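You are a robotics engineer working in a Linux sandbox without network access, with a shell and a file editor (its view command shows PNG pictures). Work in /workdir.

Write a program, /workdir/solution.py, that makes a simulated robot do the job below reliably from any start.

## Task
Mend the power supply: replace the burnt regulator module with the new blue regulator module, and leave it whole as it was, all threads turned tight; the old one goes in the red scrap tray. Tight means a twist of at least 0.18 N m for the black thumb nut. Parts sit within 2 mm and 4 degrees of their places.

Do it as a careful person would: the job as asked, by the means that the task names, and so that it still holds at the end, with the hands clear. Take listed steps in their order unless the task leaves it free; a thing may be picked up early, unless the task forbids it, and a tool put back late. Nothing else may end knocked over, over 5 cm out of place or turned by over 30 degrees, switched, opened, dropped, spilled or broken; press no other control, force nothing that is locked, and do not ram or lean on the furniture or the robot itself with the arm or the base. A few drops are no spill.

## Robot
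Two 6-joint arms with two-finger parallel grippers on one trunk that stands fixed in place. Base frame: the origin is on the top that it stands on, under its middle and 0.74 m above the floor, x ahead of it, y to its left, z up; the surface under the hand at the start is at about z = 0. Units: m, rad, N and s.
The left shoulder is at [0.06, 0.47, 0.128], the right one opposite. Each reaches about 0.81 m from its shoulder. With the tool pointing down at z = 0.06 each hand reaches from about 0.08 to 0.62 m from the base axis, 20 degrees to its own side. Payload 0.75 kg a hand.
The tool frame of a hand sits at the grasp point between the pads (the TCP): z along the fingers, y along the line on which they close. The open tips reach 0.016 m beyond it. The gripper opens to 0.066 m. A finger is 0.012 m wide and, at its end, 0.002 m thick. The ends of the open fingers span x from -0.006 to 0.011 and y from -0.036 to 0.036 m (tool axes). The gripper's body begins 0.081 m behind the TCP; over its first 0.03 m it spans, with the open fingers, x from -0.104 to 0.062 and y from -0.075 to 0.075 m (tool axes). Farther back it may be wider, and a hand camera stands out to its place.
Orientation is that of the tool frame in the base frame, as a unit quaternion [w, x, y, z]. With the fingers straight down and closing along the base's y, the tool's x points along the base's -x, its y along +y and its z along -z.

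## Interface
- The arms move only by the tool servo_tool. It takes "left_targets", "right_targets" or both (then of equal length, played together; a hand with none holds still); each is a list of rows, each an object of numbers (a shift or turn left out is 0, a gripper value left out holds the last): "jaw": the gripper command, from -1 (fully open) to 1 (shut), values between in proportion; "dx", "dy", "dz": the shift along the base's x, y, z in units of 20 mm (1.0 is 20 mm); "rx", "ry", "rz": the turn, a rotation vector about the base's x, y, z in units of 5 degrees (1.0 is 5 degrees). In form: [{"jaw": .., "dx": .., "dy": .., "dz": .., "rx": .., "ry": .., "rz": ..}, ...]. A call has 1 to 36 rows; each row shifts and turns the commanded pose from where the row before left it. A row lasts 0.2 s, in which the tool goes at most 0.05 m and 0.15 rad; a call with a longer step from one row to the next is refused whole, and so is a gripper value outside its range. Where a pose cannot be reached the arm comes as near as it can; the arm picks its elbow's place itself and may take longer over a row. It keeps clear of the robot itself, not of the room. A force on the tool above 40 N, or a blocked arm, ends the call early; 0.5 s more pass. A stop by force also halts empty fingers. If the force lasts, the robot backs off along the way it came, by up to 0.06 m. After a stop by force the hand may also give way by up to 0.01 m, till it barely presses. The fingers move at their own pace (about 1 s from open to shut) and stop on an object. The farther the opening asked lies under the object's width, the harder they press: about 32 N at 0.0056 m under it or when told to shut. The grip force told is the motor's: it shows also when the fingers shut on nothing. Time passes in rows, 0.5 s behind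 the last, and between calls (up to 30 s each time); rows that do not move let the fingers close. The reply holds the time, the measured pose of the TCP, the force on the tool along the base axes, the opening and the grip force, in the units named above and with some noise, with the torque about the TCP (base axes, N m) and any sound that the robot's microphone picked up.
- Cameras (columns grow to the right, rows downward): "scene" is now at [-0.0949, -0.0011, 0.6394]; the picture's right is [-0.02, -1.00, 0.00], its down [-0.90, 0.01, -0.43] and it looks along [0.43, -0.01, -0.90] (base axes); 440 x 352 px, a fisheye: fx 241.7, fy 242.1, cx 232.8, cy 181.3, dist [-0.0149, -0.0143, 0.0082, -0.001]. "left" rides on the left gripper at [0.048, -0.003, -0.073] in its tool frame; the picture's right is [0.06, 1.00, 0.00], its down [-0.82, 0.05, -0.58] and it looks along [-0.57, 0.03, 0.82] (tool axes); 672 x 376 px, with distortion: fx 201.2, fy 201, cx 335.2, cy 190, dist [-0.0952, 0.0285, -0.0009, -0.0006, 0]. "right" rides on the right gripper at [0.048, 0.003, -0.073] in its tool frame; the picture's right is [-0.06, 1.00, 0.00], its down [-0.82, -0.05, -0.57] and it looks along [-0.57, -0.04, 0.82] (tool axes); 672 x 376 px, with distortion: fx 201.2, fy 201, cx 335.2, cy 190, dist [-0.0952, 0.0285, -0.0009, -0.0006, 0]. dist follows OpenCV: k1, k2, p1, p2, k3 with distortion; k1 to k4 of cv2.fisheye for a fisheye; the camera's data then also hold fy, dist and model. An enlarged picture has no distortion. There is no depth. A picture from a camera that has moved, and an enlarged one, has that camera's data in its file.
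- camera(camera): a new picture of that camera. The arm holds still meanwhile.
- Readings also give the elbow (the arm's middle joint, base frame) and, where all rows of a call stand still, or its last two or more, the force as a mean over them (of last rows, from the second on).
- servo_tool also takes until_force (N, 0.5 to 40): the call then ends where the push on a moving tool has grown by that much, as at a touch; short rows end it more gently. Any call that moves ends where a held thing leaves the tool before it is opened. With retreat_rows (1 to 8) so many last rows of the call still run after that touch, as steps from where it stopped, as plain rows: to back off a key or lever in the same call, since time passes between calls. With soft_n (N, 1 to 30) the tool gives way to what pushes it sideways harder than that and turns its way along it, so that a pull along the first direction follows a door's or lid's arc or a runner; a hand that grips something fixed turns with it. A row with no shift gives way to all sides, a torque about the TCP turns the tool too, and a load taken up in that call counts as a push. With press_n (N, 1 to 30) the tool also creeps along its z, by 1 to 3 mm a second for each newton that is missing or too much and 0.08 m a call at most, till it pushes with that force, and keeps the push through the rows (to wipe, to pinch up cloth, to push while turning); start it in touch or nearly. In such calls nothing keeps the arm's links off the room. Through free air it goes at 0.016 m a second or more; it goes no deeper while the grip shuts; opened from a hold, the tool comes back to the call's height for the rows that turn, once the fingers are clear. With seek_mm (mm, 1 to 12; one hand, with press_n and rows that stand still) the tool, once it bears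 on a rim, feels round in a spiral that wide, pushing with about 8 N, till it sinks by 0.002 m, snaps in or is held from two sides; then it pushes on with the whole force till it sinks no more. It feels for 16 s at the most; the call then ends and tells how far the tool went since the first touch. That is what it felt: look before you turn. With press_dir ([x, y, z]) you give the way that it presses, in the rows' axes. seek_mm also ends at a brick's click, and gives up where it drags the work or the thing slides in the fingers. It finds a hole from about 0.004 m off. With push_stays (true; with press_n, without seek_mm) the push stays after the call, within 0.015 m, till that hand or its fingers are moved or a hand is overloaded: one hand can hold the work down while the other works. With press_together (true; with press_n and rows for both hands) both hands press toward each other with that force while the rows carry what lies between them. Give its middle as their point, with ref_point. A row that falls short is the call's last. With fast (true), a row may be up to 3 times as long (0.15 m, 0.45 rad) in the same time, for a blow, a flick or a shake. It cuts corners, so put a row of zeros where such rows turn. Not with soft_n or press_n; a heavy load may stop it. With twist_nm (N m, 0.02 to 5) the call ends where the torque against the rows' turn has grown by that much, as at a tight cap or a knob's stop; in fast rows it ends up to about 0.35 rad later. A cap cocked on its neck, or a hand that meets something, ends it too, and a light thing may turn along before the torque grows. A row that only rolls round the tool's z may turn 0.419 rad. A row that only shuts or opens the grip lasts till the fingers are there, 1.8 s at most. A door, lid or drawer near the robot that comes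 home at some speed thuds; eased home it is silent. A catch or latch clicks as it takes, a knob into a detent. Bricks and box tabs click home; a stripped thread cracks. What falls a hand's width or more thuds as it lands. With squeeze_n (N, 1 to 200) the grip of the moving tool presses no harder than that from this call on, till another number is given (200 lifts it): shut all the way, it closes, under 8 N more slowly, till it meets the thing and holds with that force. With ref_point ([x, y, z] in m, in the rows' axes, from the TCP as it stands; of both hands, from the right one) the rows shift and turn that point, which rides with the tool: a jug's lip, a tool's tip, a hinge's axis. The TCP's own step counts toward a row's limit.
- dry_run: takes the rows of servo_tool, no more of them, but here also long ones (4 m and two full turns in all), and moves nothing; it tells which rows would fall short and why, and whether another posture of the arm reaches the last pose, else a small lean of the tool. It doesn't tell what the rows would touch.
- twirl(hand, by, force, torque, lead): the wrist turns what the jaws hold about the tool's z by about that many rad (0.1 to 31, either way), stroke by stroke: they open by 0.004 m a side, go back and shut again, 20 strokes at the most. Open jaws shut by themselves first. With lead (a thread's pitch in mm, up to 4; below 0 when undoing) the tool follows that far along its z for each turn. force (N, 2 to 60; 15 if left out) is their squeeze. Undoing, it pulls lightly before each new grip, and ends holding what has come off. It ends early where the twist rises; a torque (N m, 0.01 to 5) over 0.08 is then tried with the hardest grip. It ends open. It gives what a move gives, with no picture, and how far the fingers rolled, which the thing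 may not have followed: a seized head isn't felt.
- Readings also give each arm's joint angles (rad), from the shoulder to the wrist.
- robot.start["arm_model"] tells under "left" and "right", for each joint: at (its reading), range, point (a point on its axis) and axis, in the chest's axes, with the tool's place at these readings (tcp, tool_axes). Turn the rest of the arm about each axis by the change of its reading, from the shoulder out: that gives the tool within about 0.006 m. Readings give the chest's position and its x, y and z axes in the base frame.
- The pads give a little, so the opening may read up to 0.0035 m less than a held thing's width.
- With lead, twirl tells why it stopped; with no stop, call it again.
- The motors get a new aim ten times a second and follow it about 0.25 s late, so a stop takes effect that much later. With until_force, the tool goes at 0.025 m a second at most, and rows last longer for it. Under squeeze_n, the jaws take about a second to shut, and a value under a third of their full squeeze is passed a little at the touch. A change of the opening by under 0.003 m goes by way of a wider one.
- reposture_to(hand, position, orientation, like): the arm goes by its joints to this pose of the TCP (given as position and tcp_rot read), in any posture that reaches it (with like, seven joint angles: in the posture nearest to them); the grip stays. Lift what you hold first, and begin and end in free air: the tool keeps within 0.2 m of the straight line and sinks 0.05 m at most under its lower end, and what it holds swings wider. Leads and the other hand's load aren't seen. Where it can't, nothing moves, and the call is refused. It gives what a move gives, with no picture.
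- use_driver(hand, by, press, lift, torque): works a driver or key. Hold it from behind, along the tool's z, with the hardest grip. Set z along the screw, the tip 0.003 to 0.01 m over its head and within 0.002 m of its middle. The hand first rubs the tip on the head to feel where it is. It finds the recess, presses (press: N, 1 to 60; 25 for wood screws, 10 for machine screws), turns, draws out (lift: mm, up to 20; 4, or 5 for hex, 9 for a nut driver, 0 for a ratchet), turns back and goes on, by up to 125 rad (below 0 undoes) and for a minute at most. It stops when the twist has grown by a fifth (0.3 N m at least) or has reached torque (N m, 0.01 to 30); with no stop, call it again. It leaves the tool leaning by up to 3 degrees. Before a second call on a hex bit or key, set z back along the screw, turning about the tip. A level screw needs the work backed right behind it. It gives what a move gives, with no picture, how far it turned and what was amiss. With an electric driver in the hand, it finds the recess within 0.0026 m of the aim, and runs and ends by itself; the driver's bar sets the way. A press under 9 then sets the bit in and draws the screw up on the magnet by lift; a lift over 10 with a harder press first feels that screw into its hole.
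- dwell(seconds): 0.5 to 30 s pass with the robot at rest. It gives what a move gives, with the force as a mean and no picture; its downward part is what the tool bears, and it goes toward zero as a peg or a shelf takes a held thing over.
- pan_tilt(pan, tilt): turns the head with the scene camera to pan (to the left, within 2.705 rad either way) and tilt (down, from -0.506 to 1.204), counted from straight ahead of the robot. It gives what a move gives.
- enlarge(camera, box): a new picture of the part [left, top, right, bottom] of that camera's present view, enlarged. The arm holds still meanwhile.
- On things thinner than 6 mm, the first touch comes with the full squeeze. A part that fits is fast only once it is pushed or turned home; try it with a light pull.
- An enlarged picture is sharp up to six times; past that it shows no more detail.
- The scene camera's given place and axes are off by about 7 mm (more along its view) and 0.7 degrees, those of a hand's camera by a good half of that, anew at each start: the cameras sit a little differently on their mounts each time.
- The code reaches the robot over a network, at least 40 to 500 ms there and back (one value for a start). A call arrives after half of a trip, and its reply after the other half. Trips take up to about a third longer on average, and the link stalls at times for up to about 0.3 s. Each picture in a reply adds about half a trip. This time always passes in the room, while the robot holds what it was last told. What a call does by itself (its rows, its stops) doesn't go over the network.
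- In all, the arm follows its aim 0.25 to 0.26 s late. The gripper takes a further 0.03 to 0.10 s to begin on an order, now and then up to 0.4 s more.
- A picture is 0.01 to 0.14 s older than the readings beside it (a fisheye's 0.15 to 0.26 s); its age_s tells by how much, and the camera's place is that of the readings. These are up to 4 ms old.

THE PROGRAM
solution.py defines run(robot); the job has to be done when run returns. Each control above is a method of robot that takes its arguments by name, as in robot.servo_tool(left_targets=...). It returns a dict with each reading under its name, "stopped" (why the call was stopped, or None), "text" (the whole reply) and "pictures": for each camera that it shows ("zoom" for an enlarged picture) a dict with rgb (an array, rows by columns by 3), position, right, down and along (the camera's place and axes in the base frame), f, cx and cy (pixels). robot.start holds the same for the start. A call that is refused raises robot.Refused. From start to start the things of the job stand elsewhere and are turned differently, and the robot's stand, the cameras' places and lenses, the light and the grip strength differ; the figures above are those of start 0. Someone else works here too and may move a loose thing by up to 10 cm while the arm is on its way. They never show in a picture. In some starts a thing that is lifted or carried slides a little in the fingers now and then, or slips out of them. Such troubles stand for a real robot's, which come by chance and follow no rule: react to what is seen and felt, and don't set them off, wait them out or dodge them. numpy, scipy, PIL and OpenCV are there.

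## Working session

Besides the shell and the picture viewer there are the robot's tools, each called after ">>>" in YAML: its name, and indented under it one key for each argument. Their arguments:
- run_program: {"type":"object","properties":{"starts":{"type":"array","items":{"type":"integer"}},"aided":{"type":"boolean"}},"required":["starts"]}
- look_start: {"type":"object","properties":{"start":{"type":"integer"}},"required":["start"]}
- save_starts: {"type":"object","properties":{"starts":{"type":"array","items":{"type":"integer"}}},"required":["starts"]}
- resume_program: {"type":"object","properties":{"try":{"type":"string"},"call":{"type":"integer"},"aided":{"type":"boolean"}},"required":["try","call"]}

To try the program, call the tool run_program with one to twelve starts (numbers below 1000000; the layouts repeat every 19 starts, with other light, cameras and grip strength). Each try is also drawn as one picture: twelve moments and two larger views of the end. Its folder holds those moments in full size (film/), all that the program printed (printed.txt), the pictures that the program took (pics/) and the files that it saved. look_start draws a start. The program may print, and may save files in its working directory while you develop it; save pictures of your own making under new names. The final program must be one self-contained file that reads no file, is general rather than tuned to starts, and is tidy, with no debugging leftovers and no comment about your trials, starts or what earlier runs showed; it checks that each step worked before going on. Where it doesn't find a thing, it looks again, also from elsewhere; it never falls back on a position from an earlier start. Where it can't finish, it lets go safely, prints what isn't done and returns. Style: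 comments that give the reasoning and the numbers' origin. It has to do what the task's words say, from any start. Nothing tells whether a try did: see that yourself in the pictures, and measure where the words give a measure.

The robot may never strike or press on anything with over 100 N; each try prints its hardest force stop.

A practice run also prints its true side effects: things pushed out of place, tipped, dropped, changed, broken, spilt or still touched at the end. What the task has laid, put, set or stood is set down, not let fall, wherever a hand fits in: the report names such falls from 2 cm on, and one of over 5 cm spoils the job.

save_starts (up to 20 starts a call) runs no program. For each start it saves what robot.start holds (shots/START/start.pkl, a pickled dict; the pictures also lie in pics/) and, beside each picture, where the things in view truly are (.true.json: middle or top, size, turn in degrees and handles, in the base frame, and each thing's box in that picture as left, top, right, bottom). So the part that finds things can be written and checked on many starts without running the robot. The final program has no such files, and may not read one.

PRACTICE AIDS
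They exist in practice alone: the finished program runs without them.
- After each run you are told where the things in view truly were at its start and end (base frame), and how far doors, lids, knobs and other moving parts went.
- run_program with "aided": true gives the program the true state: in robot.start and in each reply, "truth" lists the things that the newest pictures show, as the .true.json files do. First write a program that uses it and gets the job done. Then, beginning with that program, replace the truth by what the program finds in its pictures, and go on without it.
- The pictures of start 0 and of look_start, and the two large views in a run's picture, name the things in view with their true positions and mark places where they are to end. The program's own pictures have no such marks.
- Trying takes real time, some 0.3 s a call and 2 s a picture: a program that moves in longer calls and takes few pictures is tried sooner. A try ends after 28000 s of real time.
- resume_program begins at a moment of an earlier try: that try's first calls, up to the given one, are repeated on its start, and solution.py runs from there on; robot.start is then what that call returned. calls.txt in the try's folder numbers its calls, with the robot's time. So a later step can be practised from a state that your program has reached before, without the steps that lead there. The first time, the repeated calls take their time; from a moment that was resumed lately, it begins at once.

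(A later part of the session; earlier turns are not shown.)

```bash
cd /workdir && cat src/d_arm.py src/e_bench.py
```

```text
# ---------------------------------------------------------------- the arm

FULL_OPENING = 66 * MM
# Friction lets each joint rest anywhere in a band round its command: the measured half widths (rad).
BAND = np.array([2, 15, 6, 2, 3, 2]) * 1e-3
SAG = np.array([0, 0.045, 0.03, 0, 0, 0])
STILL = {"dx": 0.0}


class Arm:
    """One arm and its camera. Poses are true ones: the joints' zero errors are allowed for."""

    def __init__(self, robot, side):
        start = robot.start
        self.robot, self.side = robot, side
        self.chain = Chain(start["arm_model"][side], frame(start["chest position"], square(start["chest axes"])))
        self.lens = start["pictures"][side]
        self.zero = np.zeros(6)
        self.note(start)
        self.told_mount = self.mount = inverse(self.chain.pose(self.reading)) @ camera_pose(self.lens)
        self.bias = np.zeros(6)
        self.forget_command()
        self.sightings = []

    def note(self, reply):
        """Take in a reply. The tool's pose is read more finely than the joints are."""
        self.reply = reply
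        w, x, y, z = reply[self.side + "_tcp_rot"]
        pose = frame(reply[self.side + "_position"], Rotation.from_quat([x, y, z, w]).as_matrix())
        coarse = np.array(reply[self.side + "_joint angles"])[Chain.MOVING]
        fine = self.chain.solve(pose, coarse)
        self.reading = coarse if fine is None else fine
        self.opening = reply[self.side + "_gripper_width"]
        self.grip_force = reply[self.side + "_grasp_force"]
        force, torque = (np.array(reply[self.side + name]) for name in ("_wrist_force", "_wrist_torque"))
        self.twist = -torque @ pose[:3, 2]  # against a roll about z
        # The upward force on the tool, less what the joints' friction (measured: 1.5 N m) accounts for.
        drag = 1.5 / norm((pose[:3, 3] - self.chain.points[1])[:2])
        self.load = force[2] - np.clip(force[2], -drag, drag)
        self.force, self.torque = force, torque  #D
        self.snapped = "snap" in reply["text"]
        return reply

    @property
    def joints(self):
        return self.reading + self.zero

    @property
    def pose(self):
        return self.chain.pose(self.joints)

    def posture(self, pose, margin=0.04):
        """Elbow-up joint angles for a pose, or None if it is out of comfortable reach."""
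        out = pose[:3, 3] - 0.2 * pose[:3, 2] - self.chain.points[1]
        if norm(out) > 0.598:  # the wrist, 0.2 m behind the TCP, gets 0.606 m from the shoulder
            return None
        waist = np.arctan2(out[1], out[0]) * self.chain.axes[0, 2]
        seed = np.array([waist, 0.2, 1.3, 0, 1.6, 0])
        seed[5] = turn_vector(inverse(self.chain.pose(seed)) @ pose)[2] * self.roll_sign
        joints = self.chain.solve(pose, seed)
        if joints is not None and joints[4] < 0:  # the same pose with the wrist bent the usual way
            joints = self.chain.solve(pose, joints * (1, 1, 1, 1, -1, 1) + (0, 0, 0, np.pi, 0, np.pi))
        if joints is None:
            return None
        joints = (joints + np.pi) % (2 * np.pi) - np.pi
        reading = joints - self.zero
        inside = ((reading > self.chain.low + margin) & (reading < self.chain.high - margin)).all()
        # Bent farther, the wrist would bring the gripper's bracket or its rail against the forearm.
        bent = 0.3 < joints[4] < (2.1 if abs(joints[5]) < 1.7 else 1.83)
        return joints if inside and bent and joints[2] < 2.65 else None

    # ---- moving

    def rows(self, commands):
        """servo_tool's rows for a series of joint commands."""
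        rows, last = [], self.chain.pose(self.command)
        for self.command in commands:
            pose = self.chain.pose(self.command)
            step = gap(last, pose)
            count = int(max(norm(step[:3]) / 0.048, norm(step[3:]) / 0.145)) + 1
            values = np.r_[step[:3] / 0.02, step[3:] / (5 * DEG)] / count
            rows += [dict(zip(("dx", "dy", "dz", "rx", "ry", "rz"), map(float, values))) for _ in range(count)]
            last = pose
        return rows

    def play(self, rows, **options):
        """Run rows; returns why they were stopped, or None."""
        for first in range(0, len(rows), 36):
            reply = self.note(self.robot.servo_tool(**{self.side + "_targets": rows[first:first + 36]}, **options))
            KLOG.append((self.command, self.reading, self.force, self.torque, first + 36 >= len(rows), reply["stopped"]))  #D
            if reply["stopped"] or "out of reach" in reply["text"]:
                self.forget_command()
                return reply["stopped"] or "the arm fell short"
        return None

    def forget_command(self):
        """After a stop the command lies about where the arm is."""
        self.command, self.way, self.anchored = self.reading, np.zeros(6), False

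    def anchor(self):
        """Rows are steps from the last command; this move on the spot makes that command known."""
        self.command, self.way = self.reading + self.sag(self.joints) + self.bias, np.zeros(6)
        pose = self.chain.pose(self.command)
        x, y, z, w = Rotation.from_matrix(pose[:3, :3]).as_quat().tolist()
        like = np.insert(self.command, 2, 0).tolist()
        self.note(self.robot.reposture_to(hand=self.side, position=pose[:3, 3].tolist(), orientation=[w, x, y, z], like=like))
        self.anchored = True

    def sag(self, joints):
        """What the commands need to carry the arm's own weight."""
        _, points, ways = self.chain.links(joints)
        return SAG * np.cross(ways, points[4] - points)[:, 2]

    def commands(self, path):
        """Commands that lead each joint by its sag and friction, so that it follows a joint path."""
        commands, turned_at = [], self.joints
        for joints in path:
            moving = np.abs(joints - turned_at) > 2e-3
            self.way = np.where(moving, np.sign(joints - turned_at), self.way)
            turned_at = np.where(moving, joints, turned_at)
            commands.append(joints - self.zero + self.sag(joints) + self.bias + self.way * BAND)
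        return commands

    def follow(self, path, free=True, **options):
        """Follow a joint path. In free air, what the arm falls short by is allowed for from then on."""
        before = self.joints
        stopped = self.play(self.rows(self.commands(path)) + [STILL], **options)
        if free and not stopped:
            short = np.clip(path[-1] - self.joints, -0.03, 0.03) * ((np.abs(self.joints - before) > 3e-3) | (BAND < 0.01))
            self.bias = np.clip(self.bias + 0.7 * short, -0.06, 0.06)
        return stopped

    def line(self, goal, stride=0.02, start=None):
        """The joint path of a straight move, in strides of that length (m) for each row."""
        joints = self.joints if start is None else start
        origin = self.chain.pose(joints)
        step = gap(origin, goal)
        count = int(max(norm(step[:3]) / stride, norm(step[3:]) / min(0.12, 8 * stride))) + 1
        path = []
        for k in range(1, count + 1):
            joints = self.chain.solve(between(origin, goal, k / count), joints)
            if joints is None:
                raise Trouble("a pose on the way is out of reach")
            path.append(joints)
        return path

    def swing(self, goal, start=None):
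        """The joint path to a posture, straight in the joints and eased at both ends."""
        start = self.joints if start is None else start
        step = gap(self.chain.pose(start), self.chain.pose(goal))
        count = int(1.3 * max(norm(step[:3]) / 0.04, norm(step[3:]) / 0.14, np.abs(goal - start).max() / 0.14)) + 2
        parts = np.arange(1, count + 1) / count
        parts = 0.5 * parts + 0.25 * (1 - np.cos(np.pi * parts))
        return [start + part * (goal - start) for part in parts]

    def move(self, goal, stride=0.02, **options):
        return self.follow(self.line(goal, stride), **options)

    def trim(self, goal, way=(0, 0, -1), within=0.3 * MM, tries=14):
        """Nudge the tool sideways onto the line through a pose near by. Returns what is left (m).

        The shoulder, whose friction is by far the greatest, stays where it is. Its command
        twitches inside its band, for the robot ignores steps under 1.5 mm.
        """
        way = unit(np.array(way, float))
        weights = np.zeros((6, 6))
        weights[:3, :3], weights[3:, 3:] = np.eye(3) - 0.85 * np.outer(way, way), 0.04 * np.eye(3)
        for attempt in range(tries + 1):
            pose, jacobian = self.chain.jacobian(self.joints)
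            error = gap(pose, goal)
            error[:3] -= way * (error[:3] @ way)
            if attempt == tries or norm(error[:3]) < within * (1 + attempt / tries) and norm(error[3:]) < 0.7 * DEG:
                return norm(error[:3])
            step = np.insert(np.linalg.lstsq(weights @ np.delete(jacobian, 1, 1), weights @ error)[0], 1, 0)
            turning = np.where(np.abs(step) > 7e-4, np.sign(step), self.way)
            command = self.command + 0.6 * step + 0.5 * (turning - self.way) * BAND
            self.bias += 0.3 * step
            self.way = turning
            twitch = np.array([0, -0.009 * (self.way[1] or 1), 0, 0, 0, 0])
            if self.play(self.rows([command + twitch, command]) + [STILL]):
                raise Trouble("the hand was stopped")

    def steer(self, line, rise):
        """Take a small step up or down the upright line through a pose, against the drift from it.

        The step is added to the command as it stands, so a pressure on the work is kept.
        """
        pose, jacobian = self.chain.jacobian(self.joints)
        step = 0.55 * gap(pose, line)
        step[2] = rise
        change = np.linalg.solve(jacobian, step)
        way = np.where(np.abs(change) > 7e-4, np.sign(change), self.way)
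        command, self.way = self.command + change + 0.5 * (way - self.way) * BAND * (1, 0, 1, 1, 1, 1), way
        return self.play(self.rows([command]) + [STILL])

    def relax(self):
        """Rows that put the shoulder's command in the middle of its band, so that it does not creep."""
        rows = self.rows([self.command - self.way * BAND * (0, 1, 0, 0, 0, 0)])
        self.way = self.way * (1, 0, 1, 1, 1, 1)
        return rows

    def roll_rows(self, angle, stride=0.4):
        """Rows that turn the last joint alone, by an angle about the tool's z."""
        pose = self.chain.pose(self.command)
        count = int(abs(angle) / stride) + 1
        step = pose[:3, 2] * angle / count / (5 * DEG)
        self.command = self.command + np.r_[np.zeros(5), angle * self.roll_sign]
        self.way = np.r_[self.way[:5], np.sign(angle * self.roll_sign)]
        return [dict(zip(("rx", "ry", "rz"), map(float, step))) for _ in range(count)]

    def roll_to(self, angle, stride=0.4, **options):
        """Turn the last joint to an angle about the tool's z; returns why it was stopped, or None."""
        return self.play(self.roll_rows(angle - self.command[5] * self.roll_sign, stride), **options)

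    @property
    def roll_sign(self):
        return np.sign(self.chain.axes[5] @ self.chain.tool[:3, 2])

    def jaws(self, opening, **options):
        self.play([{"jaw": float(np.clip(1 - 2 * opening / FULL_OPENING, -1, 1))}], **options)
        return self.opening

    # ---- seeing

    def look(self, points=None, margin=0.01):
        """An enlarged picture that takes in some points and a margin (m) round them."""
        lens = self.lens
        size = np.array(lens["rgb"].shape[1::-1])
        low, high = np.zeros(2), size
        if points is not None:
            local = place(inverse(self.pose @ self.mount), points)
            local[:, 2] = np.maximum(local[:, 2], np.maximum(0.5 * norm(local[:, :2]), 0.01))
            matrix = np.array([[lens["f"], 0, lens["cx"]], [0, lens["fy"], lens["cy"]], [0, 0, 1]])
            pixels = cv2.projectPoints(local, np.zeros(3), np.zeros(3), matrix, np.array(lens["dist"], float))[0][:, 0]
            pad = margin * lens["f"] / local[:, 2].mean()
            half = np.maximum(np.ptp(pixels, axis=0) / 2 + pad, size / 12)  # sharp up to six times
            half = np.minimum(half, size / 2)
            middle = np.clip((pixels.min(0) + pixels.max(0)) / 2, half, size - half)
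            low, high = middle - half, middle + half
        picture = self.robot.enlarge(camera=self.side, box=[int(v) for v in (*low, *high)])["pictures"]["zoom"]
        reading = self.chain.solve(camera_pose(picture) @ inverse(self.told_mount), self.reading)
        if reading is not None:
            self.reading = reading
        return View(picture, self.pose @ self.mount, self.pose, self.reading, self.opening)

    # ---- calibrating

    def sight_fingers(self):
        """Find the camera's true place on the hand from the two fingertips."""
        edges = finger_edges(self.opening)
        view = self.look(place(self.pose, edges[:, :3]), 8 * MM)

        def fit_from(guess):
            return Fit([view], guess, lambda *_: edges, np.array([4, 2.5, 1.5, 0.6, 0.3]) * MM,
                       (5 * MM,) * 3 + (0.2 * DEG,) * 3)

        starts = itertools.product((0, -4, 4, -8, 8, -12, 12), (0, -4, 4, -8, 8), (0, -6, 6))
        best = max((fit_from(view.tool @ shift(*np.array(start) * MM)) for start in starts), key=lambda fit: fit.share)
        best = fit_from(best.pose)
        if best.share > 0.85:
            self.sight(best, None)
        return best.share > 0.85

    def sight(self, fit, name):
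        """Keep a fit of a thing that stands on the table (or of the fingers) for calibrate."""
        spread = np.linalg.inv(fit.stiffness + np.eye(6)) + np.diag(np.square([0.15 * MM] * 3 + [0.08 * DEG] * 3))
        view = fit.views[0]
        self.sightings.append((name, view.joints, inverse(view.pose) @ fit.pose,
                               np.linalg.cholesky(np.linalg.inv(spread)).T))

    def calibrate(self):
        """Solve for the joints' zeros and the camera's mount; returns the poses of the things seen."""
        starts = {name: self.chain.pose(joints + self.zero) @ self.mount @ seen
                  for name, joints, seen, _ in self.sightings if name}
        names = list(starts)

        def misses(x):
            mount = self.told_mount @ nudge(x[6:12])
            things = dict(zip(names, x[12:].reshape(-1, 3)))
            # Expected errors, from the robot's description: 2 degrees a joint, 4 mm and 0.4 degrees at the camera.
            result = [x[:6] / (2 * DEG), x[6:9] / (4 * MM), x[9:12] / (0.4 * DEG)]
            for name, joints, seen, weight in self.sightings:
                model = inverse(self.chain.pose(joints + x[:6])) @ standing(*things[name]) if name else np.eye(4)
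                miss = inverse(mount @ seen) @ model
                result.append(weight @ np.r_[miss[:3, 3], turn_vector(miss)])
            return np.concatenate(result)

        error = inverse(self.told_mount) @ self.mount
        x = np.r_[self.zero, error[:3, 3], turn_vector(error),
                  np.ravel([(*starts[n][:2, 3], heading(starts[n])) for n in names])]
        x = least_squares(misses, x, x_scale=0.01, max_nfev=8).x
        solution = least_squares(misses, x, x_scale=0.01, loss="cauchy", f_scale=3, max_nfev=8)
        x = solution.x
        self.zero, self.mount = x[:6], self.told_mount @ nudge(x[6:12])
        self.misfit = solution.fun[12:].reshape(-1, 6)
        return {name: standing(*values) for name, values in zip(names, x[12:].reshape(-1, 3))}



# ---------------------------------------------------------------- the bench

def bare_mat(view, doubt):
    """The pixels that show bare mat, at least doubt (an angle) away from anything else."""
    brightness, blueness, greenness = np.moveaxis(view.beside_mat(), 2, 0)
    # Shadows keep the mat's hue within these bounds, and darken it by up to a half.
    mat = (np.abs(blueness) < 0.12) & (np.abs(greenness) < 0.04) & (brightness > -0.9)
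    mat = cv2.morphologyEx(mat.astype(np.uint8), cv2.MORPH_OPEN, np.ones((5, 5), np.uint8))
    size = 2 * round(doubt * view.f) + 1
    return cv2.erode(mat, cv2.getStructuringElement(cv2.MORPH_ELLIPSE, (size, size))) > 0


class Bench:
    """How high the things on the bench may reach, cell by cell.

    Wherever a camera sees bare mat, all the air along its ray is free. What no ray has
    cleared counts as solid.
    """

    CELL = 4 * MM
    CORNER = np.array([-0.2, -0.28, 0])
    SHAPE = (220, 215, 75)

    def __init__(self, views):
        cells = np.moveaxis(np.indices(self.SHAPE[:2]), 0, 2) * self.CELL + self.CORNER[:2]
        heights = np.full(self.SHAPE[:2], np.inf)
        masks = [bare_mat(view, (0.9 if view.tool is None else 0.3) * DEG) for view in views]
        for level in np.arange(0, 0.1, self.CELL):
            for view, mask in zip(views, masks):
                rest = np.nonzero(np.isinf(heights))
                pixels = view.project(np.insert(cells[rest], 2, level, 1))
                column, row = np.clip(pixels, 0, np.array(mask.shape[::-1]) - 1).round().astype(int).T
                heights[rest] = np.where(mask[row, column] & view.shows(pixels), level, np.inf)
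        # The cards in their rack stand 0.09 m high; only the leaflets, which lean back at about
        # 60 degrees, rise above that.
        inland = cv2.distanceTransform((heights > 0).astype(np.uint8), cv2.DIST_L2, 5) * self.CELL
        heights = np.minimum(heights, np.clip(1.9 * inland, 0.09, 0.27))
        self.heights = cv2.morphologyEx(heights.astype(np.float32), cv2.MORPH_CLOSE, np.ones((2, 2), np.uint8))
        self.heights[norm(cells) < 0.05] = 1  # the head's mast

    def footprint(self, points, margin=0.0):
        mask = np.zeros(self.SHAPE[:2], np.uint8)
        cells = ((points - self.CORNER)[:, 1::-1] / self.CELL).round().astype(np.int32)
        cv2.fillConvexPoly(mask, cv2.convexHull(cells), 1)
        return cv2.dilate(mask, np.ones((2 * round(margin / self.CELL) + 1,) * 2, np.uint8)) > 0

    def forget(self, thing):
        """Take a thing that has been recognised off the map: its own shape is known better."""
        self.heights[self.footprint(place(thing.pose, thing.solid.corners), 8 * MM)] = 0


class Space:
    """The distance (up to 4 cm) from any point to the bench's map and some things on it."""

    def __init__(self, bench, things):
        heights = bench.heights.copy()
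        for thing in things:
            for bottom, top, _ in thing.solid.parts:
                corners = place(thing.pose, np.vstack([bottom, top]))
                heights = np.maximum(heights, bench.footprint(corners) * corners[:, 2].max())
        level = np.array([cv2.distanceTransform((heights <= (k + 0.25) * Bench.CELL).astype(np.uint8), cv2.DIST_L2, 5)
                          for k in range(Bench.SHAPE[2])])
        self.level = level[0] * Bench.CELL
        level = np.minimum(level, 10) ** 2
        self.field = level.copy()
        for k in range(1, 10):
            np.minimum(self.field[k:], level[:-k] + k * k, out=self.field[k:])

    @staticmethod
    def cells(points):
        return np.clip(((points - Bench.CORNER) / Bench.CELL).round().astype(int), 0, np.array(Bench.SHAPE) - 1).T

    def clearance(self, points):
        x, y, z = self.cells(points)
        return np.sqrt(self.field[z, x, y].min()) * Bench.CELL

    def room(self, points):
        """The distance on the mat from each point to the nearest thing."""
        x, y, _ = self.cells(points)
        return self.level[x, y]


def block(low, high, spacing=13 * MM):
    """Points on the surface of a box."""
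    axes = [np.linspace(a, b, int((b - a) / spacing) + 2) for a, b in zip(low, high)]
    points = np.array(list(itertools.product(*axes)))
    return points[(np.isclose(points, low) | np.isclose(points, high)).any(1)]


def hull(solid):
    return block(solid.corners.min(0), solid.corners.max(0))


def near_box(solid, points, margin):
    """Whether any point, given in a solid's frame, comes within a margin of the box round it."""
    return ((points > solid.corners.min(0) - margin) & (points < solid.corners.max(0) + margin)).all(1).any()


# The gripper's body in the tool frame: rail, camera, bracket and motor (mm).
HAND_BODY = np.vstack([block(np.array(low) * MM, np.array(high) * MM) for low, high in (
    ((-28, -75, -98), (28, 75, -62)), ((28, -12, -90), (62, 12, -62)),
    ((-104, -25, -135), (-25, 25, -84)), ((-35, -35, -235), (35, 35, -95)))])


def hand_points(opening):
    fingers = [finger_corners(opening, side).reshape(3, 4, 3) for side in (-1, 1)]
    along = [np.linspace(finger[k], finger[k + 1], 6).reshape(-1, 3) for finger in fingers for k in (0, 1)]
    return np.vstack([HAND_BODY, *along])
```

```bash
cd /workdir && cat src/f_hand.py
```

```text
# ---------------------------------------------------------------- finding, taking and setting down

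# The middle of the pads' contact, in the tool frame: the fingertips lie 3.5 mm off the tool's axis.
PAD = np.array([3.5, 0, 10]) * MM
SLACK = 14 * MM  # how much wider than a thing the fingers open for it
STEP = 2.5 * MM  # near contact: the arm presses 1 to 4 N harder for each millimetre
BACK = 35 * MM  # from this far back the camera sees a thing between the fingers
# The arm stays within the width of its own foot, since a wall may stand beside that.
ELBOW_LIMIT, HAND_LIMIT = 0.495, 0.535


class Grip:
    """A way to hold a thing: the tool's pose in the thing's frame, and the width between the pads."""

    def __init__(self, point, closing, pointing, width, squeeze=200, pad=PAD):
        closing, pointing = unit(np.array(closing, float)), unit(np.array(pointing, float))
        self.pose = frame(np.array(point) * MM, np.c_[np.cross(closing, pointing), closing, pointing]) @ shift(*-pad)
        self.width, self.squeeze, self.opening = width * MM, squeeze, width * MM + SLACK


def best_of(fits):
    return max(filter(None, fits), key=lambda fit: fit.score, default=None)


class Worker:
    """The left arm at the bench: it finds things, moves clear of them, takes them and sets them down."""

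    def __init__(self, robot, things):
        self.robot, self.things = robot, things
        self.arm = Arm(robot, "left")
        self.shoulder = self.arm.chain.points[1]
        self.middle = standing(0.3, 0.2, self.outward(np.array([0.3, 0.2])), 0.22) @ DOWN
        self.head_lens = robot.start["pictures"]["scene"]
        self.bench, self.head, self.views = None, None, []
        self.held = self.grip = self.in_hand = None

    # ---- moving clear of things

    def space(self, *leaving):
        return Space(self.bench, [thing for thing in self.things
                                  if thing.pose is not None and thing not in (*leaving, self.held)])

    def outward(self, point):
        """The direction from the shoulder to a point, as an angle."""
        return np.arctan2(*(point[:2] - self.shoulder[:2])[::-1])

    def upright(self, point, roll=0.0):
        """The tool pointing down at a point, its last joint turned by an angle about the tool's z."""
        return frame(point) @ spin(z=self.outward(point)) @ DOWN @ spin(z=roll + self.arm.zero[5] * self.arm.roll_sign)

    def body(self, opening):
        """Points all over the hand and what it holds, in the tool frame."""
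        if self.held:
            return np.vstack([hand_points(self.arm.opening), place(self.in_hand, hull(self.held.solid))])
        return hand_points(opening)

    def clearance(self, space, joints, points, strictness=20):
        """How far some points of the tool frame, and the forearm, keep from everything.

        Each millimetre beyond the sideways limits costs as many as the strictness says.
        """
        pose, links, _ = self.arm.chain.links(joints)
        points = place(pose, points)
        # With the elbow folded, the robot's guard keeps the hand 0.11 m from the middle of its column and upper arm.
        own = np.vstack([links[0], np.linspace(links[1], links[2], 6)])
        spare = norm(points[:, None] - own).min() - 0.1 if joints[2] > 2.3 else 1.0
        points = np.vstack([points, np.linspace(links[2], links[4], 8) - (0, 0, 0.04)])
        beyond = max(links[2, 1] - ELBOW_LIMIT, points[:, 1].max() - HAND_LIMIT)
        # The mat's height is known well, so 3 mm above it are as good as 8 mm beside a thing.
        return min(spare, space.clearance(points), points[:, 2].min() + 5 * MM, 0.022 - strictness * beyond)

    def room_for(self, space, pose, opening, back=BACK):
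        """The hand's clearance at a pose and on the way in along its fingers; below 0 if out of reach."""
        points, least = hand_points(opening), np.inf
        if space.clearance(place(pose, points)) == 0:
            return 0.0
        for distance in (0, back):
            joints = self.arm.posture(pose @ shift(z=-distance))
            least = min(least, -1.0 if joints is None else self.clearance(space, joints, points))
            if least <= 0:
                break
        return least

    def raised(self, pose, height):
        """The posture above a pose, drawn in or out a little where the arm's reach needs it."""
        way = self.outward(pose[:3, 3])
        for slide in (0, -0.03, 0.03, -0.06, 0.06, -0.1, 0.1, 0.15):
            above = shift(slide * np.cos(way), slide * np.sin(way), max(0, height - pose[2, 3])) @ pose
            joints = self.arm.posture(above)
            if joints is not None and self.arm.chain.links(joints)[1][2, 1] < ELBOW_LIMIT:
                return above
        raise Trouble("no posture above a pose")

    def route(self, goal):
        """The lowest clear way to a pose, up, across and down, as a joint path; None if there is none."""
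        arm, space = self.arm, self.space()
        points = self.body(arm.opening)
        if arm.posture(goal) is None:
            return None
        ends = [self.clearance(space, joints, points, 1) for joints in (arm.joints, arm.posture(goal))]
        ways = []
        for via, height in itertools.product(([], [arm.posture(self.middle)]), (0, 0.06, 0.09, 0.12, 0.15, 0.18, 0.21, 0.25)):
            try:
                up = arm.line(self.raised(arm.pose, height))
                across = up[-1:]
                for joints in (*via, arm.posture(self.raised(goal, height))):
                    across += arm.swing(joints, across[-1])
                down = arm.line(goal, start=across[-1])
            except Trouble:
                continue
            # Swings are quick and loose, so they need more room than the straight moves at the ends.
            needs = (min(0.01, ends[0] - 2 * MM), 0.022, min(0.01, ends[1] - 2 * MM))
            spare = min(self.clearance(space, joints, points, 1) - need
                        for path, need in zip((up, across, down), needs) for joints in path)
            ways.append((spare, up + across + down))
            if spare >= 0:
                break
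        spare, path = max(ways, key=lambda way: way[0], default=(-1, None))
        log('travel', len(ways), len(path or ()), round(spare / MM))  #D
        return path if spare > -0.01 else None

    def travel(self, goal):
        path = self.route(goal)
        if not path:
            raise Trouble("no clear way for the hand")
        self.go(path)

    def swing_to(self, goal):
        """Swing to a pose high above the things, for which no map is needed; False if out of reach."""
        joints = self.arm.posture(goal)
        if joints is None or self.arm.chain.links(joints)[1][2, 1] > ELBOW_LIMIT:
            return False
        self.go(self.arm.swing(joints))
        self.arm.play([STILL])
        return True

    def check(self, stopped):
        self.check_hold()
        if stopped:
            raise Trouble(f"the hand was stopped: {stopped}")

    def go(self, path, **options):
        self.check(self.arm.follow(path, **options))

    def move(self, goal, stride=0.01, **options):
        self.go(self.arm.line(goal, stride), **options)

    def line_up(self, goal, way, distance, within=0.4 * MM):
        """Stop a distance (m) short of a pose, exactly on the line that leads to it along a direction."""
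        before = shift(*-distance * np.array(way)) @ goal
        self.move(before, 0.006)
        self.arm.trim(before, way, within)
        self.check_hold()

    # ---- finding

    def head_view(self, points=None):
        """A picture from the head: of the bench's left half, or enlarged round some points."""
        box = [80, 20, 380, 320]
        if points is not None:
            pixels = self.head.project(points) - self.head.centre
            radius = norm(pixels)[:, None]  # the lens is close to an equidistant fisheye
            lens = self.head_lens
            pixels = pixels / radius * lens["f"] * np.arctan(radius / self.head.f) + (lens["cx"], lens["cy"])
            size = lens["rgb"].shape[1::-1]
            box = [int(v) for v in (*np.maximum(pixels.min(0), 0), *np.minimum(pixels.max(0), size))]
        picture = self.robot.enlarge(camera="scene", box=box)["pictures"]["zoom"]
        return View(picture, camera_pose(picture))

    def open_wide(self):
        if not self.held and self.arm.opening < FULL_OPENING - 5 * MM:
            self.arm.jaws(FULL_OPENING)

    def survey(self):
        """Map the bench anew, from the head and from stations spread over the hand's reach."""
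        arm, views = self.arm, []
        if self.bench:
            self.travel(self.middle)
        self.open_wide()
        for x, y, lean, roll in ((0.3, 0.15, -0.25, 1.57), (0.26, 0, -0.25, 1.57), (0.12, 0.13, -0.25, 1.57),
                                 (0.12, 0.13, 0, 0), (0.26, 0, 0, 0), (0.38, 0.1, 0, 0), (0.38, 0.1, -0.5, 2.6),
                                 (0.36, 0.3, -0.5, 2.6), (0.36, 0.3, -0.25, 1.57), (0.34, 0.4, 0, 0)):
            station = standing(x, y, self.outward(np.array([x, y])), 0.22) @ spin(y=lean) @ DOWN @ spin(z=roll)
            if self.swing_to(shift(z=0.05 * bool(self.held)) @ station):
                views.append(arm.look())
        self.head = self.head_view()
        self.bench = Bench([self.head, *views])
        for thing in self.things:
            if thing.pose is not None and thing is not self.held:
                self.bench.forget(thing)
        self.views = views + [self.head_view(rectangle(x, x + 0.32, y, y + 0.32, 0))
                              for x in (-0.05, 0.2) for y in (-0.1, 0.17)]
        log('survey', len(views))  #D
        dump('survey', head=vd(self.head), views=[vd(v) for v in self.views], heights=self.bench.heights.copy())  #D

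    def vantages(self, point, distance):
        """Poses from which the camera has a clear look at a point, the nearest first."""
        arm, space, found = self.arm, self.space(), []
        points = self.body(FULL_OPENING)
        # The picture is free of the fingers 14 degrees off the tool's axis; a held cover leaves only its sides free.
        wide = self.held and self.held.solid is COVER
        asides, leans = ((-42 * DEG, 42 * DEG), (0, -0.2)) if wide else ((0,), (0, -0.35, 0.35, -0.7, 0.6))
        for farther in (1, 1.4):
            for aside, lean, roll in itertools.product(asides, leans, np.arange(-3, 4) * 0.8):
                ray = turn((aside, 0, 0)) @ turn((0, -14 * DEG, 0))[:, 2] * farther * distance / np.cos(aside)
                sight = arm.mount[:3, 3] + np.outer((0, 0.65, 1), ray)
                pose = spin(z=self.outward(point)) @ spin(y=lean) @ DOWN @ spin(z=roll)
                pose[:3, 3] = point - place(pose, sight[2])
                joints = arm.posture(pose)
                if joints is not None and self.clearance(space, joints, points) > 0.02:
                    hidden = space.clearance(place(pose, sight[:2])) < 0.01
                    found.append((np.abs(joints - arm.joints).max() + 3 * abs(lean) + 3 * hidden + 5 * farther, pose))
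            if len(found) > 3:
                break
        poses = []
        for _, pose in sorted(found, key=lambda pair: pair[0]):
            if all(norm(gap(pose, other)[3:]) > 1 for other in poses):
                poses.append(pose)
        return poses

    def neighbours(self, thing, pose):
        return [(other.solid, other.pose) for other in self.things if other is not thing and other.pose is not None
                and (other is self.held or norm(other.pose[:3, 3] - pose[:3, 3]) < other.radius + thing.radius + 0.02)]

    def look_at(self, thing, pose, margin=0.012):
        self.arm.play([STILL])
        view = self.arm.look(place(pose, thing.solid.corners), margin)
        self.check_hold()
        if self.held:
            self.held.pose = view.tool @ self.in_hand
        return view

    def measure(self, thing, view, guess, leeway=(0.02, 0.02, 0.5 * MM, 0.5 * DEG, 0.5 * DEG, 0.4), axes=np.eye(3)):
        """Fit a thing to a picture from a near guess; None unless the picture bears it out."""
        others = self.neighbours(thing, guess)
        if thing.solid is COVER:
            fit = find_cover(view, guess, [pair for pair in others if pair[0] is not CHASSIS])
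            log('  fit cover', fit and (fit.matched, fit.expected, mmdeg(gap(guess, fit.pose))))  #D
            sketch(view, thing, fit.pose if fit else guess, [], VENTS)  #D
            return fit
        fit = Fit([view], guess, lambda view, pose: thing.solid.edges(view, pose, others),
                  np.array([4, 2.5, 1.5, 0.8, 0.5]) * MM, leeway, axes)
        likeness = thing.likeness(view, fit.pose, others)
        log('  fit', thing.name, fit.matched, round(fit.share, 2), round(likeness, 2), mmdeg(gap(guess, fit.pose)))  #D
        sketch(view, thing, fit.pose, others)  #D
        fit.score = fit.share + likeness
        # True fits score 1.4 and more; other things taken for this one stay under 1.2.
        return fit if fit.matched > 25 and fit.share > 0.42 and fit.score > 1.2 else None

    def recognise(self, thing, view, guess):
        """The thing in a picture, at a guessed pose or within a few centimetres of it."""
        fits = [self.measure(thing, view, guess)]
        if not fits[0] or fits[0].share < 0.8:
            fits += [self.measure(thing, view, thing.polish(view, pose))
                     for _, pose in thing.guesses(view, place(guess, thing.solid.middle), 0.03, 1)]
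        return best_of(fits)

    def candidates(self, thing):
        """Where the survey's pictures suggest that a thing lies, the likeliest first."""
        found = []
        for view in self.views:
            ray = view.rays(np.array(view.rgb.shape[1::-1]) * (0.5, 0.5 if view.tool is None else 0.3))
            found += thing.guesses(view, view.eye - ray * view.eye[2] / ray[2], 0.17, 2)
        taken = [place(other.pose, other.solid.middle) for other in self.things
                 if other is not thing and other.solid is thing.solid and other.pose is not None]
        for score, pose in sorted(found, key=lambda pair: -pair[0]):
            middle = place(pose, thing.solid.middle)
            if score > 0.3 and all(norm(middle - other) > 1.5 * thing.radius for other in taken):
                log('candidate', thing.name, round(score, 2), middle / MM)  #D
                taken.append(middle)
                yield pose

    def inspect(self, thing, guess, looks):
        """Look at a place from up to so many sides, till the thing is recognised there."""
        poses = self.vantages(place(guess, thing.solid.middle), 0.12 + 1.3 * thing.radius)
        for path in itertools.islice(filter(None, map(self.route, poses[:4])), looks):
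            self.go(path)
            self.open_wide()
            fit = self.recognise(thing, self.look_at(thing, guess, 0.02), guess)
            if fit:
                self.record(thing, fit.pose)
                return True
        return False

    def locate(self, thing):
        """Find a thing: where it last was, or else anywhere on the bench."""
        if thing.pose is not None and self.inspect(thing, thing.pose, 2):
            return
        for attempt in range(3):
            if thing.pose is not None or attempt or not self.views:
                print(f"looking for {thing.name} again")
                self.forget(thing)
                self.survey()
            if any(self.inspect(thing, guess, 2) for guess in itertools.islice(self.candidates(thing), 4)):
                return
        raise Trouble(f"{thing.name} cannot be found")

    def with_parts(self, thing):
        """A thing and all that moves with it."""
        return [part for part in self.things if part.mount is not None] if thing.mount is not None else [thing]

    def forget(self, thing):
        for part in self.with_parts(thing):
            part.pose = None

    def record(self, thing, pose):
        """Note where a thing is."""
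        if thing.symmetry == 2 and pose[:3, 0] @ thing.front < 0:
            pose = pose @ spin(z=np.pi)
        for part in self.with_parts(thing):
            part.pose = pose if part is thing else pose @ inverse(thing.mount) @ part.mount
            part.front = part.pose[:3, 0]
            self.bench.forget(part)
        check(self, thing)  #D

    def confirm(self, thing, within=6 * MM, margin=0.012):
        """Measure a thing anew from where the hand is now."""
        fit = self.measure(thing, self.look_at(thing, thing.pose, margin), thing.pose)
        if not fit or norm(gap(thing.pose, fit.pose)[:3]) > within:
            raise Trouble(f"{thing.name} is not where it was")
        self.record(thing, fit.pose)

    # ---- taking and setting down

    def best_grip(self, thing, grips, pose=None, space=None):
        """The first of some grips that has ample room, or the roomiest that will do; None if none does."""
        pose, space = thing.pose if pose is None else pose, space or self.space(thing)
        best, most = None, 5 * MM
        for grip in grips:
            room = self.room_for(space, pose @ grip.pose, grip.opening)
            if room > most + (2 * MM if best else 0):
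                best, most = grip, room
            if most > 0.012:
                break
        return best

    def reach_for(self, thing, grip, landmark=None):
        """Bring the open fingers round a thing, after a last look at it or at what it is mounted on."""
        self.arm.jaws(grip.opening)
        self.travel(thing.pose @ grip.pose @ shift(z=-BACK))
        self.confirm(landmark or thing)
        goal = thing.pose @ grip.pose
        self.line_up(goal, goal[:3, 2], 0.02)
        aim = goal
        for _ in range(3):  # friction in the shoulder may hold the hand up by a few millimetres
            self.move(aim, 0.005, free=False)
            short = gap(self.arm.pose, goal)[2]
            log('at', mmdeg(gap(goal, self.arm.pose)))  #D
            if abs(short) < 1.5 * MM:
                break
            aim = shift(z=np.clip(short, -3 * MM, 3 * MM)) @ aim
        if norm(gap(goal, self.arm.pose)[:3]) > 5 * MM:
            raise Trouble(f"the fingers did not get round {thing.name}")

    def grasp(self, thing, grip):
        arm = self.arm
        arm.play(arm.relax())
        arm.jaws(0, squeeze_n=grip.squeeze)
        log('grasp', thing.name, arm.opening, arm.grip_force)  #D
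        if abs(arm.opening + MM - grip.width) > 3 * MM:  # the pads give by about a millimetre
            arm.jaws(grip.opening)
            raise Trouble(f"the grip on {thing.name} failed")
        self.held, self.grip, self.in_hand = thing, grip, inverse(arm.pose) @ thing.pose
        self.empty_bias, self.views = arm.bias.copy(), []  # the survey's pictures are out of date now

    def take(self, thing, grip, height=0.025):
        self.reach_for(thing, grip)
        self.grasp(thing, grip)
        self.lift(height)

    def lift(self, height):
        self.held.mount = None
        self.move(shift(z=height) @ self.arm.pose, 0.005)

    def check_hold(self):
        """The fingers close on nothing when a thing has slipped out."""
        thing = self.held
        if thing and self.arm.opening < self.grip.width - 6 * MM:
            self.held, self.arm.bias = None, self.empty_bias
            if thing.mount is None:
                thing.pose = None
            raise Trouble(f"{thing.name} slipped out of the fingers")

    def regard(self):
        """Measure how the held thing sits in the fingers now; it may have slid or swung between the pads."""
        thing, arm = self.held, self.arm
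        view = self.look_at(thing, arm.pose @ self.in_hand, 8 * MM)

        def fit_from(x, z, swing):
            slide = shift(*PAD) @ shift(x * MM, 0, z * MM) @ spin(y=swing * DEG) @ shift(*-PAD)
            return self.measure(thing, view, view.tool @ slide @ self.in_hand,
                                (8 * MM, 2 * MM, 8 * MM, 3 * DEG, 10 * DEG, 3 * DEG), view.tool[:3, :3])

        fit = fit_from(0, 0, 0)
        if not fit or fit.share < 0.7 or norm(gap(thing.pose, fit.pose)[:3]) > 2.5 * MM:
            fit = best_of([fit] + [fit_from(*start) for start in itertools.product((0, -5, 5), (0, 6), (0, -12, 12))])
        if fit:
            thing.pose, self.in_hand = fit.pose, inverse(view.tool) @ fit.pose
            log('in hand', thing.name, six(self.in_hand @ self.grip.pose))  #D
            check(self, thing)  #D
        return fit

    def tool_for(self, pose):
        """The tool's pose that puts the held thing at a pose."""
        return pose @ inverse(self.in_hand)

    def set_down(self, pose):
        """Carry the held thing to a pose on the bench, press it lightly onto that and let go."""
        self.travel(shift(z=0.025) @ self.tool_for(pose))
        self.regard()
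        goal = self.tool_for(pose)
        self.move(shift(z=0.01) @ goal, 0.006)
        self.lower(goal)
        self.let_go(pose)

    def lower(self, goal, force=4):
        """Go down to a pose in small steps till the hand bears with a force (N); returns the height left."""
        arm = self.arm
        for _ in range(30):
            self.check(arm.steer(goal, -STEP))
            height = gap(goal, arm.pose)[2]
            log('down', mmdeg(gap(goal, arm.pose)), arm.force, arm.load)  #D
            if arm.snapped or height < -7 * MM or arm.load > force:
                break
        return height

    def insert(self, pose, entry, push):
        """Put the held part into a close fit that begins at a height (m) over its pose.

        push(goal) lowers the tool and tells whether the part went in. The arm scatters by half a
        millimetre, so a part that catches is tried at the same place again, and then round about.
        """
        angles = np.array([0, 3, 1, 4, 2, 5]) * np.pi / 3
        for x, y in [(0, 0)] * 3 + list(1.3 * MM * np.c_[np.sin(angles), np.cos(angles)]):
            self.move(shift(z=entry + 0.016) @ self.tool_for(pose), 0.006)
            slide = self.regard() and self.in_hand @ self.grip.pose
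            if slide is None or norm(place(slide, PAD) - PAD) > 9 * MM or norm(turn_vector(slide)) > 12 * DEG:
                raise Trouble(f"{self.held.name} sits badly in the fingers")
            goal = self.tool_for(pose @ shift(x, y))
            self.move(shift(z=entry + 0.01) @ goal, 0.003)
            log('hover', x / MM, y / MM, mmdeg(gap(goal, self.arm.pose)))  #D
            if push(goal):
                return
            self.move(shift(z=entry + 0.01) @ goal, 0.003, free=False)
        raise Trouble(f"{self.held.name} does not go into its place")

    def let_go(self, pose):
        arm, thing = self.arm, self.held
        self.held, thing.front = None, pose[:3, 0]
        self.record(thing, pose)
        arm.jaws(self.grip.opening)
        arm.bias = self.empty_bias
        self.move(arm.pose @ shift(z=-BACK), 0.006)

    def spots(self, space, radius, near):
        """Places on the bare mat with a radius of room, the best first: roomy and near a point."""
        grid = np.array(list(itertools.product(np.arange(-0.04, 0.5, 0.02), np.arange(-0.1, 0.5, 0.02), [0])))
        room, reach = space.room(grid), norm(grid[:, :2] - self.shoulder[:2])
        cost = 0.3 * norm(grid[:, :2] - near[:2]) - np.minimum(room, radius + 0.05) + 0.5 * np.abs(reach - 0.38)
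        return [grid[k] for k in np.argsort(cost) if room[k] > radius and 0.22 < reach[k] < 0.53]
```

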